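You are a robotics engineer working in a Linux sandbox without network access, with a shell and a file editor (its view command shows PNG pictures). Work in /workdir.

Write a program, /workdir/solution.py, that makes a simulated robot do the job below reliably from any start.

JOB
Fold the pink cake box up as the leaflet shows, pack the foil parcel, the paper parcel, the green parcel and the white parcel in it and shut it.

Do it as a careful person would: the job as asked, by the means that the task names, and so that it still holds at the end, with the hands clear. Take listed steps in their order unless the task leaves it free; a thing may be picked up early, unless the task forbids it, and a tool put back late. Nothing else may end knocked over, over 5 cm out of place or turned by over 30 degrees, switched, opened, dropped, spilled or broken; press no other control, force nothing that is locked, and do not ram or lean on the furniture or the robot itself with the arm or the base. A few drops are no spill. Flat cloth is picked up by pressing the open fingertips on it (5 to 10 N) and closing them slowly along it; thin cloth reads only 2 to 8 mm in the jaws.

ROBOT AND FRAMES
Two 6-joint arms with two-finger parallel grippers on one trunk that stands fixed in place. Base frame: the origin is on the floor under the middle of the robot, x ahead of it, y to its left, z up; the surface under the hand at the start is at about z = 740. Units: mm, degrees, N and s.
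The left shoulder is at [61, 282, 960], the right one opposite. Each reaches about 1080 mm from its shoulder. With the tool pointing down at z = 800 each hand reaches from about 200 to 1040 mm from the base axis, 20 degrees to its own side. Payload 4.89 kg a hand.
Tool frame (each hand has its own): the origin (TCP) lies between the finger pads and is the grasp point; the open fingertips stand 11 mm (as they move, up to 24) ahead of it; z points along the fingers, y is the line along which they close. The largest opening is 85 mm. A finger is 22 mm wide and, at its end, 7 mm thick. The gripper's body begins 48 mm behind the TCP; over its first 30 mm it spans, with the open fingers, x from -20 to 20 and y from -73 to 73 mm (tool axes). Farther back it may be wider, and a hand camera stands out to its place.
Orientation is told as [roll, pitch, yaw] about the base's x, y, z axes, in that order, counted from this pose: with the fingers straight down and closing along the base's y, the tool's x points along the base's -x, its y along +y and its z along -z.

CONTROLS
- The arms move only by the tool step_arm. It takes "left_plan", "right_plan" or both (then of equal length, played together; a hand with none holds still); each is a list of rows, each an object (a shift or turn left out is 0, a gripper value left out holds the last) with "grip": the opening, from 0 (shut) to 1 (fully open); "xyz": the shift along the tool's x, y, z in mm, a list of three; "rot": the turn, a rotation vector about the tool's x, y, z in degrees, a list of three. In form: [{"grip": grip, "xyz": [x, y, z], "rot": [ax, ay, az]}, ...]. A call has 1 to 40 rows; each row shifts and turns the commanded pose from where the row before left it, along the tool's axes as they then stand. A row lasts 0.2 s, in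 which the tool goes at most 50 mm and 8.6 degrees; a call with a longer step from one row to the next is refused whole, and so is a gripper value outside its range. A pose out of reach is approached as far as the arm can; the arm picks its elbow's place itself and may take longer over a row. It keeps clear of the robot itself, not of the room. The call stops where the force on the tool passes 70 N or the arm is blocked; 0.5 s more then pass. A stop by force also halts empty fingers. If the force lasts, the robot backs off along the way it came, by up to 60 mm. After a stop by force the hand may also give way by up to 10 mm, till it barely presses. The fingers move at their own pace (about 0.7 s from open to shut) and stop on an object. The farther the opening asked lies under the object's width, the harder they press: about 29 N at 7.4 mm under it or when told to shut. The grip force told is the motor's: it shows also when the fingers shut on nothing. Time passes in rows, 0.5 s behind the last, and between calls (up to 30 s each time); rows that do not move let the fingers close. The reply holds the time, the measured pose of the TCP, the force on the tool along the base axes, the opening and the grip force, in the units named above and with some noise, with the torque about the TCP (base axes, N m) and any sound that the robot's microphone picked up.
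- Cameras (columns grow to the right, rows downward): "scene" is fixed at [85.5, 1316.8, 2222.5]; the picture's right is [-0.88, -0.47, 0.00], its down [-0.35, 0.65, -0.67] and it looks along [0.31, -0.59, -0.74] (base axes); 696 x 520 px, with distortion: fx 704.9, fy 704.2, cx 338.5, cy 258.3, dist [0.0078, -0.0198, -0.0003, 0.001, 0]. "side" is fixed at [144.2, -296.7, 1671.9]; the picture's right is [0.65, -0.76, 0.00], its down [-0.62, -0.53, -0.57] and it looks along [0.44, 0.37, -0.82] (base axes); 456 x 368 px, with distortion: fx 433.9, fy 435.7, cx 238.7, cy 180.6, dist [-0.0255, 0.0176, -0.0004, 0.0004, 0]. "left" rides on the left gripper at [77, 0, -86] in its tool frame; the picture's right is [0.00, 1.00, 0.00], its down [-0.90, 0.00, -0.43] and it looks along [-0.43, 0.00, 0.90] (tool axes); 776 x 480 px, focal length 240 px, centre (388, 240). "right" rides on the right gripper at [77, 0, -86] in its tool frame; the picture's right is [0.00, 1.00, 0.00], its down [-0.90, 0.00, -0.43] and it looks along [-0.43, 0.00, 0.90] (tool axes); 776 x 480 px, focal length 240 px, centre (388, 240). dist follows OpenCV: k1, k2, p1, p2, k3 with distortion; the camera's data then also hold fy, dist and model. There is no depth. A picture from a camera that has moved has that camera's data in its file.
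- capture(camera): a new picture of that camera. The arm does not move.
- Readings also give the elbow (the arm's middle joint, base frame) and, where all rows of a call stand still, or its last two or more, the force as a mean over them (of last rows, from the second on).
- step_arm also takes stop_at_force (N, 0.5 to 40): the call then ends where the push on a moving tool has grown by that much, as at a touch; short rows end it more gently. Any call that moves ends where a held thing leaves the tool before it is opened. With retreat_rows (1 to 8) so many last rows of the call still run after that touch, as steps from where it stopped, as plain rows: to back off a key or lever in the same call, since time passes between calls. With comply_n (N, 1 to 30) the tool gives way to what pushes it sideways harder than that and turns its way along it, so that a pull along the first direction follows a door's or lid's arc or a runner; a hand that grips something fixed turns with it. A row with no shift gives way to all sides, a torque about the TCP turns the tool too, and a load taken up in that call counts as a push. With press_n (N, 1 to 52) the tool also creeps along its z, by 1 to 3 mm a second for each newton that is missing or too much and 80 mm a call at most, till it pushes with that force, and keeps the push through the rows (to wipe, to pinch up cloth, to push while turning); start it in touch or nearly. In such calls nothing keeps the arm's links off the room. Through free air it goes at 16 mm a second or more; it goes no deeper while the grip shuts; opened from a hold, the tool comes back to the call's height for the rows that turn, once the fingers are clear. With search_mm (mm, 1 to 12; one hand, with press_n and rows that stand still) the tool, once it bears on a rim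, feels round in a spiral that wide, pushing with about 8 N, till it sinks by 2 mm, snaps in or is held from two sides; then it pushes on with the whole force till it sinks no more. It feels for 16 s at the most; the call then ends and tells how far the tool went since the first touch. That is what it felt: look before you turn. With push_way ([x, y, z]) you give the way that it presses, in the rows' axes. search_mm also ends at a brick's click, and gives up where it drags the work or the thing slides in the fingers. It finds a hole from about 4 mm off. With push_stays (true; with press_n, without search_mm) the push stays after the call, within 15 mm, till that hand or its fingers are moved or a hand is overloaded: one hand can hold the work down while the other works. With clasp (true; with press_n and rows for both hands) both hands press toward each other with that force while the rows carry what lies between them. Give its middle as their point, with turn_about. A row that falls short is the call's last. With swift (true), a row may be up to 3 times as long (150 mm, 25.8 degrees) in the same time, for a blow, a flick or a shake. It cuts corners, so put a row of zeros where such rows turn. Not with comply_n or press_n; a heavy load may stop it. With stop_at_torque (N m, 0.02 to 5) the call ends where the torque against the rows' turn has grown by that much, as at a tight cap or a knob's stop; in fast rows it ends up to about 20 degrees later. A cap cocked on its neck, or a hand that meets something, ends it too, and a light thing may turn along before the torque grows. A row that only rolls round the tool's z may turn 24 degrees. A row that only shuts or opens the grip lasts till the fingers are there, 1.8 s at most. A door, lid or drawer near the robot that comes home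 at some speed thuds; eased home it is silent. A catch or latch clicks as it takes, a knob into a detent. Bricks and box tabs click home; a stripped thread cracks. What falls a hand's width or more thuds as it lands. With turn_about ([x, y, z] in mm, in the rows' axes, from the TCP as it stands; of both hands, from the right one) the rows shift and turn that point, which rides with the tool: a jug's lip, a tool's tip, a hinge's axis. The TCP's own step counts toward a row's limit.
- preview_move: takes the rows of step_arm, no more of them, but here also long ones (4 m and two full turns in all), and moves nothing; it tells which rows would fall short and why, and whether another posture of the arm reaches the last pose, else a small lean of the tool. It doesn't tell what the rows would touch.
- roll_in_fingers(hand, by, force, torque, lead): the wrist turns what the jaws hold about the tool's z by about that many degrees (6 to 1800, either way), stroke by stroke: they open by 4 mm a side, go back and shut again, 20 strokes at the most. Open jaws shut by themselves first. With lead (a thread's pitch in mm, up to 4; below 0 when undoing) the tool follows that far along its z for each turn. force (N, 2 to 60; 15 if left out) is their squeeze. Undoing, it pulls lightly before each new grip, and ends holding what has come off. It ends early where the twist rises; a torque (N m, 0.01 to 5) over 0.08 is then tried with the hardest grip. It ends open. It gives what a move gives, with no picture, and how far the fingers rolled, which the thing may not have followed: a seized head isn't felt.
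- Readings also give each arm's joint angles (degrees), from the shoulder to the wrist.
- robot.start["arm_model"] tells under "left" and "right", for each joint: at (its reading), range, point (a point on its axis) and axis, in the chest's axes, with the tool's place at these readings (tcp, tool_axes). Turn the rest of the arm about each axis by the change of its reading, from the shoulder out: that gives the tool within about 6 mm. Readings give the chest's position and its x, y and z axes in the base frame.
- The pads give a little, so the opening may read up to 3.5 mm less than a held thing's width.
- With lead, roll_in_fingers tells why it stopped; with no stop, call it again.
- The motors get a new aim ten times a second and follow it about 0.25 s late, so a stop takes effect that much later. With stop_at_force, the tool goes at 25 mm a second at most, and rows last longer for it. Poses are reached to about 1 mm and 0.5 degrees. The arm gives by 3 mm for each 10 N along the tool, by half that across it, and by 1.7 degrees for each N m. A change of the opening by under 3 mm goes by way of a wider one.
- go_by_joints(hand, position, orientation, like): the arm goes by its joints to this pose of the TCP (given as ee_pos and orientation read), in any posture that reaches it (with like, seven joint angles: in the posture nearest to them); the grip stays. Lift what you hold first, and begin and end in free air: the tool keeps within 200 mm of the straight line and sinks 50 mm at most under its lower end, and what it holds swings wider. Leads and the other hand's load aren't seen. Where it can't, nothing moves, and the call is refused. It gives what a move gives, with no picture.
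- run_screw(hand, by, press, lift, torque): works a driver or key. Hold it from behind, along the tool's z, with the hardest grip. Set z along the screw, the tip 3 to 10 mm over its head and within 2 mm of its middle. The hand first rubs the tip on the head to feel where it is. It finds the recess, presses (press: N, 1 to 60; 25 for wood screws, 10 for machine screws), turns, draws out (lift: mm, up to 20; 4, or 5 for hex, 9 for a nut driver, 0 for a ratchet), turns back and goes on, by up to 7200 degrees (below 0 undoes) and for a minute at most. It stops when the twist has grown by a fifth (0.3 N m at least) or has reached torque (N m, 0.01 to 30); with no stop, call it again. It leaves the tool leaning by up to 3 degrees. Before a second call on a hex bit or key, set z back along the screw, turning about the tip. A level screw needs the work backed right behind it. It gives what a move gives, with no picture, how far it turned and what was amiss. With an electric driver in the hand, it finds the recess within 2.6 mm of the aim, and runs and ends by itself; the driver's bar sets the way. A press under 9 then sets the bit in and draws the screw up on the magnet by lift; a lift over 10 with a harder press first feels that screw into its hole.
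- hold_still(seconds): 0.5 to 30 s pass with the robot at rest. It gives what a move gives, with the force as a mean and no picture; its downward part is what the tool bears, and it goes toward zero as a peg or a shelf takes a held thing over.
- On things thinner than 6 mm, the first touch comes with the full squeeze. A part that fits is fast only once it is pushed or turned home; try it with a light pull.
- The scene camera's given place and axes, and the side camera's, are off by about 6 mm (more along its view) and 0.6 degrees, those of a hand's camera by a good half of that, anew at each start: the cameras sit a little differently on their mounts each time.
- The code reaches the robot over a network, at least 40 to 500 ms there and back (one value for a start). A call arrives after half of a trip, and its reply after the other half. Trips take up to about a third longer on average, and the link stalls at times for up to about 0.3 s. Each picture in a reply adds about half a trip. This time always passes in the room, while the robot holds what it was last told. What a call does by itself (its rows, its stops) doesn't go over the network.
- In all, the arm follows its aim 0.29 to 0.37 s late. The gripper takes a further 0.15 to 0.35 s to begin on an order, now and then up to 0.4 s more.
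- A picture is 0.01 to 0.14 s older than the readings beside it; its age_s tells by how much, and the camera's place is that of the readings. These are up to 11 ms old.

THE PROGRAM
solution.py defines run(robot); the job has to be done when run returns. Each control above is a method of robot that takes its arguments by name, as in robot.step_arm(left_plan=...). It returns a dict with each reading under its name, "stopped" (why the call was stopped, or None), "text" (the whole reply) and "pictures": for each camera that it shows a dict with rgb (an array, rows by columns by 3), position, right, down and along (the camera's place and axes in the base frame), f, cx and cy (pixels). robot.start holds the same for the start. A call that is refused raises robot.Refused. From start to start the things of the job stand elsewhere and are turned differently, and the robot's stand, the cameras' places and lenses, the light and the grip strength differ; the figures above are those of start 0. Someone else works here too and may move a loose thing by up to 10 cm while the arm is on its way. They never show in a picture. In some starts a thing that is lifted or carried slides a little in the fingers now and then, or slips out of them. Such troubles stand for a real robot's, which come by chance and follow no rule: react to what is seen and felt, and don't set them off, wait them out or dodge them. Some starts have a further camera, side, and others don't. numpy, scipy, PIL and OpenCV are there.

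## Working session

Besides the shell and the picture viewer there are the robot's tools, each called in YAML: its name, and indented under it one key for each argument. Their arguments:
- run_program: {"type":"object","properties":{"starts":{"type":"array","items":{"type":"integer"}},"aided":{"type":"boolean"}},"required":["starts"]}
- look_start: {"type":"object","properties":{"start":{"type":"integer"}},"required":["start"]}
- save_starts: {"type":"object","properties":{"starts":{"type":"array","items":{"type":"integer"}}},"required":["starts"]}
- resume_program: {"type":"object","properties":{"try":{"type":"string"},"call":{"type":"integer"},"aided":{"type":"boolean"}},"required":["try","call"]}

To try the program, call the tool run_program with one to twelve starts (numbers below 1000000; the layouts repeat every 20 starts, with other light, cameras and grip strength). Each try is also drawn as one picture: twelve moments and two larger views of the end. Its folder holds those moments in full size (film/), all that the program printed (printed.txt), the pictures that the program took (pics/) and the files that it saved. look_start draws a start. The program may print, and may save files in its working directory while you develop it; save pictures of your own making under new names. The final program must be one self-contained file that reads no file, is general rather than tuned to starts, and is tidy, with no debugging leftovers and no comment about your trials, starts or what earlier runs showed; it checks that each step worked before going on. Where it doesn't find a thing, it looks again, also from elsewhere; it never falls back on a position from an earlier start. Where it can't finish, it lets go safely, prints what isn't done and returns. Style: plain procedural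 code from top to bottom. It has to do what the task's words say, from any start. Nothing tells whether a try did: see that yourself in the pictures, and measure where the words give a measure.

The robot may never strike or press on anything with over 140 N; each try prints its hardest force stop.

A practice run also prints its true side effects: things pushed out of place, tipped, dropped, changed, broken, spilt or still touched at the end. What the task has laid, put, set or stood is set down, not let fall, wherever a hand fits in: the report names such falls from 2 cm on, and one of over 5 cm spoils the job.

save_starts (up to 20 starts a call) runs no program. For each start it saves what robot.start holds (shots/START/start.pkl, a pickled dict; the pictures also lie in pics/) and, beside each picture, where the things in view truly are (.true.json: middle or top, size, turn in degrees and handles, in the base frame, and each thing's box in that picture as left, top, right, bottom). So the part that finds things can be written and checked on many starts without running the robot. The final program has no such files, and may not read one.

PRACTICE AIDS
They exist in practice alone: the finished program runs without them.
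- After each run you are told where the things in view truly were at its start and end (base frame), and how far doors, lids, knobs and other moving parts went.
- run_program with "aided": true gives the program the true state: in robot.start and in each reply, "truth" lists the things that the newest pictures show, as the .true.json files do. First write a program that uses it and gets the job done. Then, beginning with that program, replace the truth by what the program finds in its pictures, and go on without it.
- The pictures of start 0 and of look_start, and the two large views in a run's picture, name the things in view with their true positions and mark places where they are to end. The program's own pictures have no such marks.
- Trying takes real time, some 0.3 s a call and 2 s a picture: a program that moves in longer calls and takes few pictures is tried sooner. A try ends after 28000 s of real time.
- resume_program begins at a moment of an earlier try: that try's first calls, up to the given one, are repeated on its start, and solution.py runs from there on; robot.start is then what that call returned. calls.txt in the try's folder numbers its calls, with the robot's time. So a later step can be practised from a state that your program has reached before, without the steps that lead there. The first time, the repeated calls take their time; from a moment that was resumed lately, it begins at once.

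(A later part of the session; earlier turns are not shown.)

resume_program:
  try: "012_start0"
  call: 20
  aided: true

```text
start 0: the program ran to its end; ended at 229 s after 25 calls; force stops 0; side effects: cake box is still touched; picture: runs/014_start0/film.png
truly, at the start (base frame, mm): pink cake box middle [616.0, 230.0, 741.0], turned -99.0 degrees; foil parcel middle [575.0, -91.0, 754.0], turned 163.0 degrees; pink cake box inside top [620.0, 230.0, 742.0], turned -99.0 degrees; paper parcel middle [559.0, -150.0, 754.0], turned 162.0 degrees; green parcel middle [542.0, -210.0, 754.0], turned 161.0 degrees; white parcel middle [526.0, -270.0, 754.0], turned 160.0 degrees; pink cake box left outer wall middle [637.0, 367.0, 741.0], turned to 0.0 degrees (shut 90.0, open 0.0); pink cake box left wall top middle [642.0, 401.0, 741.0], turned to 0.0 degrees (shut 90.0, open 0.0); pink cake box back wall middle [713.0, 215.0, 741.0], turned to -0.0 degrees (shut 90.0, open 0.0); pink cake box left back ear middle [731.0, 347.0, 741.0], turned to 0.0 degrees (shut 90.0, open 0.0); pink cake box front wall middle [519.0, 245.0, 741.0], turned to 0.0 degrees (shut 90.0, open 0.0); pink cake box left front ear middle [541.0, 376.0, 741.0], turned to -0.0 degrees (shut 90.0, open 0.0); pink cake box left inner wall middle [647.0, 434.0, 741.0], turned to 0.0 degrees (shut 90.0, open 0.0); pink cake box lid middle [808.0, 201.0, 741.0], turned to 0.0 degrees (shut 90.0, open 0.0); pink cake box left lid wing middle [829.0, 321.0, 741.0], turned to 0.0 degrees (shut 90.0, open 0.0); pink cake box right outer wall middle [595.0, 94.0, 741.0], turned to 0.0 degrees (shut 90.0, open 0.0)
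truly, at the end (base frame, mm): pink cake box middle [620.0, 232.0, 741.0], turned -98.0 degrees; foil parcel middle [575.0, -91.0, 754.0], turned 163.0 degrees; pink cake box inside top [624.0, 231.0, 742.0], turned -98.0 degrees; paper parcel middle [559.0, -150.0, 754.0], turned 162.0 degrees; green parcel middle [542.0, -210.0, 754.0], turned 161.0 degrees; white parcel middle [526.0, -270.0, 754.0], turned 160.0 degrees; pink cake box back wall middle [717.0, 217.0, 741.0], turned to 0.1 degrees (shut 90.0, open 0.0); pink cake box front wall middle [553.0, 241.0, 773.0], turned to 87.0 degrees (shut 90.0, open 0.0); pink cake box right back ear middle [696.0, 86.0, 741.0], turned to 0.1 degrees (shut 90.0, open 0.0); pink cake box right outer wall middle [600.0, 95.0, 741.0], turned to 0.0 degrees (shut 90.0, open 0.0); pink cake box right front ear middle [524.0, 113.0, 771.0], turned to -20.0 degrees (shut 90.0, open 0.0); pink cake box right wall top middle [595.0, 61.0, 741.0], turned to -0.0 degrees (shut 90.0, open 0.0); pink cake box lid middle [813.0, 203.0, 741.0], turned to -0.0 degrees (shut 90.0, open 0.0); pink cake box right lid wing middle [797.0, 82.0, 741.0], turned to 0.0 degrees (shut 90.0, open 0.0); pink cake box right inner wall middle [590.0, 28.0, 741.0], turned to -0.0 degrees (shut 90.0, open 0.0); pink cake box left back ear middle [735.0, 349.0, 741.0], turned to 0.0 degrees (shut 90.0, open 0.0)
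truly, parts that move: pink cake box left outer wall turns from 90 (shut) to 0 (open) degrees: 0 at the start, 0 to 0 on the way, 0 at the end; pink cake box left wall top turns from 90 (shut) to 0 (open) degrees: 0 at the start, 0 to 0 on the way, 0 at the end; pink cake box back wall turns from 90 (shut) to 0 (open) degrees: -0 at the start, -0 to 0.1 on the way, 0.1 at the end; pink cake box left back ear turns from 90 (shut) to 0 (open) degrees: 0 at the start, 0 to 0 on the way, 0 at the end; pink cake box front wall turns from 90 (shut) to 0 (open) degrees: 0 at the start, 0 to 154.2 on the way, 87 at the end; pink cake box left front ear turns from 90 (shut) to 0 (open) degrees: -0 at the start, -37.7 to -0 on the way, -37.7 at the end; pink cake box left inner wall turns from 90 (shut) to 0 (open) degrees: 0 at the start, 0 to 0 on the way, 0 at the end; pink cake box lid turns from 90 (shut) to 0 (open) degrees: 0 at the start, 0 to 0 on the way, -0 at the end
```

```bash
/workdir/L | sed 's/ l:.* F\[/ [/; s/w0.0//' | paste - -
```

```text
/workdir/runs/014_start0/	2 to70 [-1. -1. -0.9]  FW=71.7 RFE=0.0
3 back [0.3 0.5 0.1]  FW=34.2 RFE=0.0	4 to90 [-2.2 -0.2 -0.3]  FW=90.6 RFE=0.0
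5 back [0.7 0.1 0.2]  FW=44.4 RFE=0.0	6 to90 [-2.2 1.2 -0.4]  FW=90.5 RFE=0.0
7 back [ 0.7 1.2 -0.3]  FW=52.1 RFE=0.0	8 to120 [-1.8 -0.6 0.3]  FW=118.4 RFE=0.0
9 back [-0.6 0. -0.6]  FW=59.8 RFE=0.0	10 to140 [-2. -1.8 1.1]  FW=137.5 RFE=-0.6
11 back [0.3 0.9 0.1]  FW=70.6 RFE=-0.7	12 to140 [-2. 0. 0.6]  FW=137.5 RFE=-0.7
13 back [0.6 0.8 0. ]  FW=74.4 RFE=-0.7	14 to140 [-3.1 1. 1.7]  FW=138.9 RFE=-2.5
15 back [ 0. 0.6 -0.2]  FW=77.2 RFE=-1.1	16 to140 [-1.9 -0.7 0.9]  FW=137.9 RFE=-1.3
17 back [ 0.2 -0.4 0.3]  FW=81.6 RFE=-1.3	18 to150 [-6.2 1. 4. ]  FW=146.5 RFE=-16.4
19 back [0.7 0.4 0.6]  FW=83.8 RFE=-4.4	20 to160 [-10.2 0.9 6.6]  FW=154.2 RFE=-37.7
21 back [-0.3 -0. -0.2]  FW=87.0 RFE=-20.1	22 still [ 0.5 -0.3 0.5] BW=0 FW=87 LBE=0 LID=-0 RBE=0 RFE=-20 RIW=-0 RLW=0 ROW=0 RWT=-0 box[620.0, 232.0, 741.0] -98.0 t0
```

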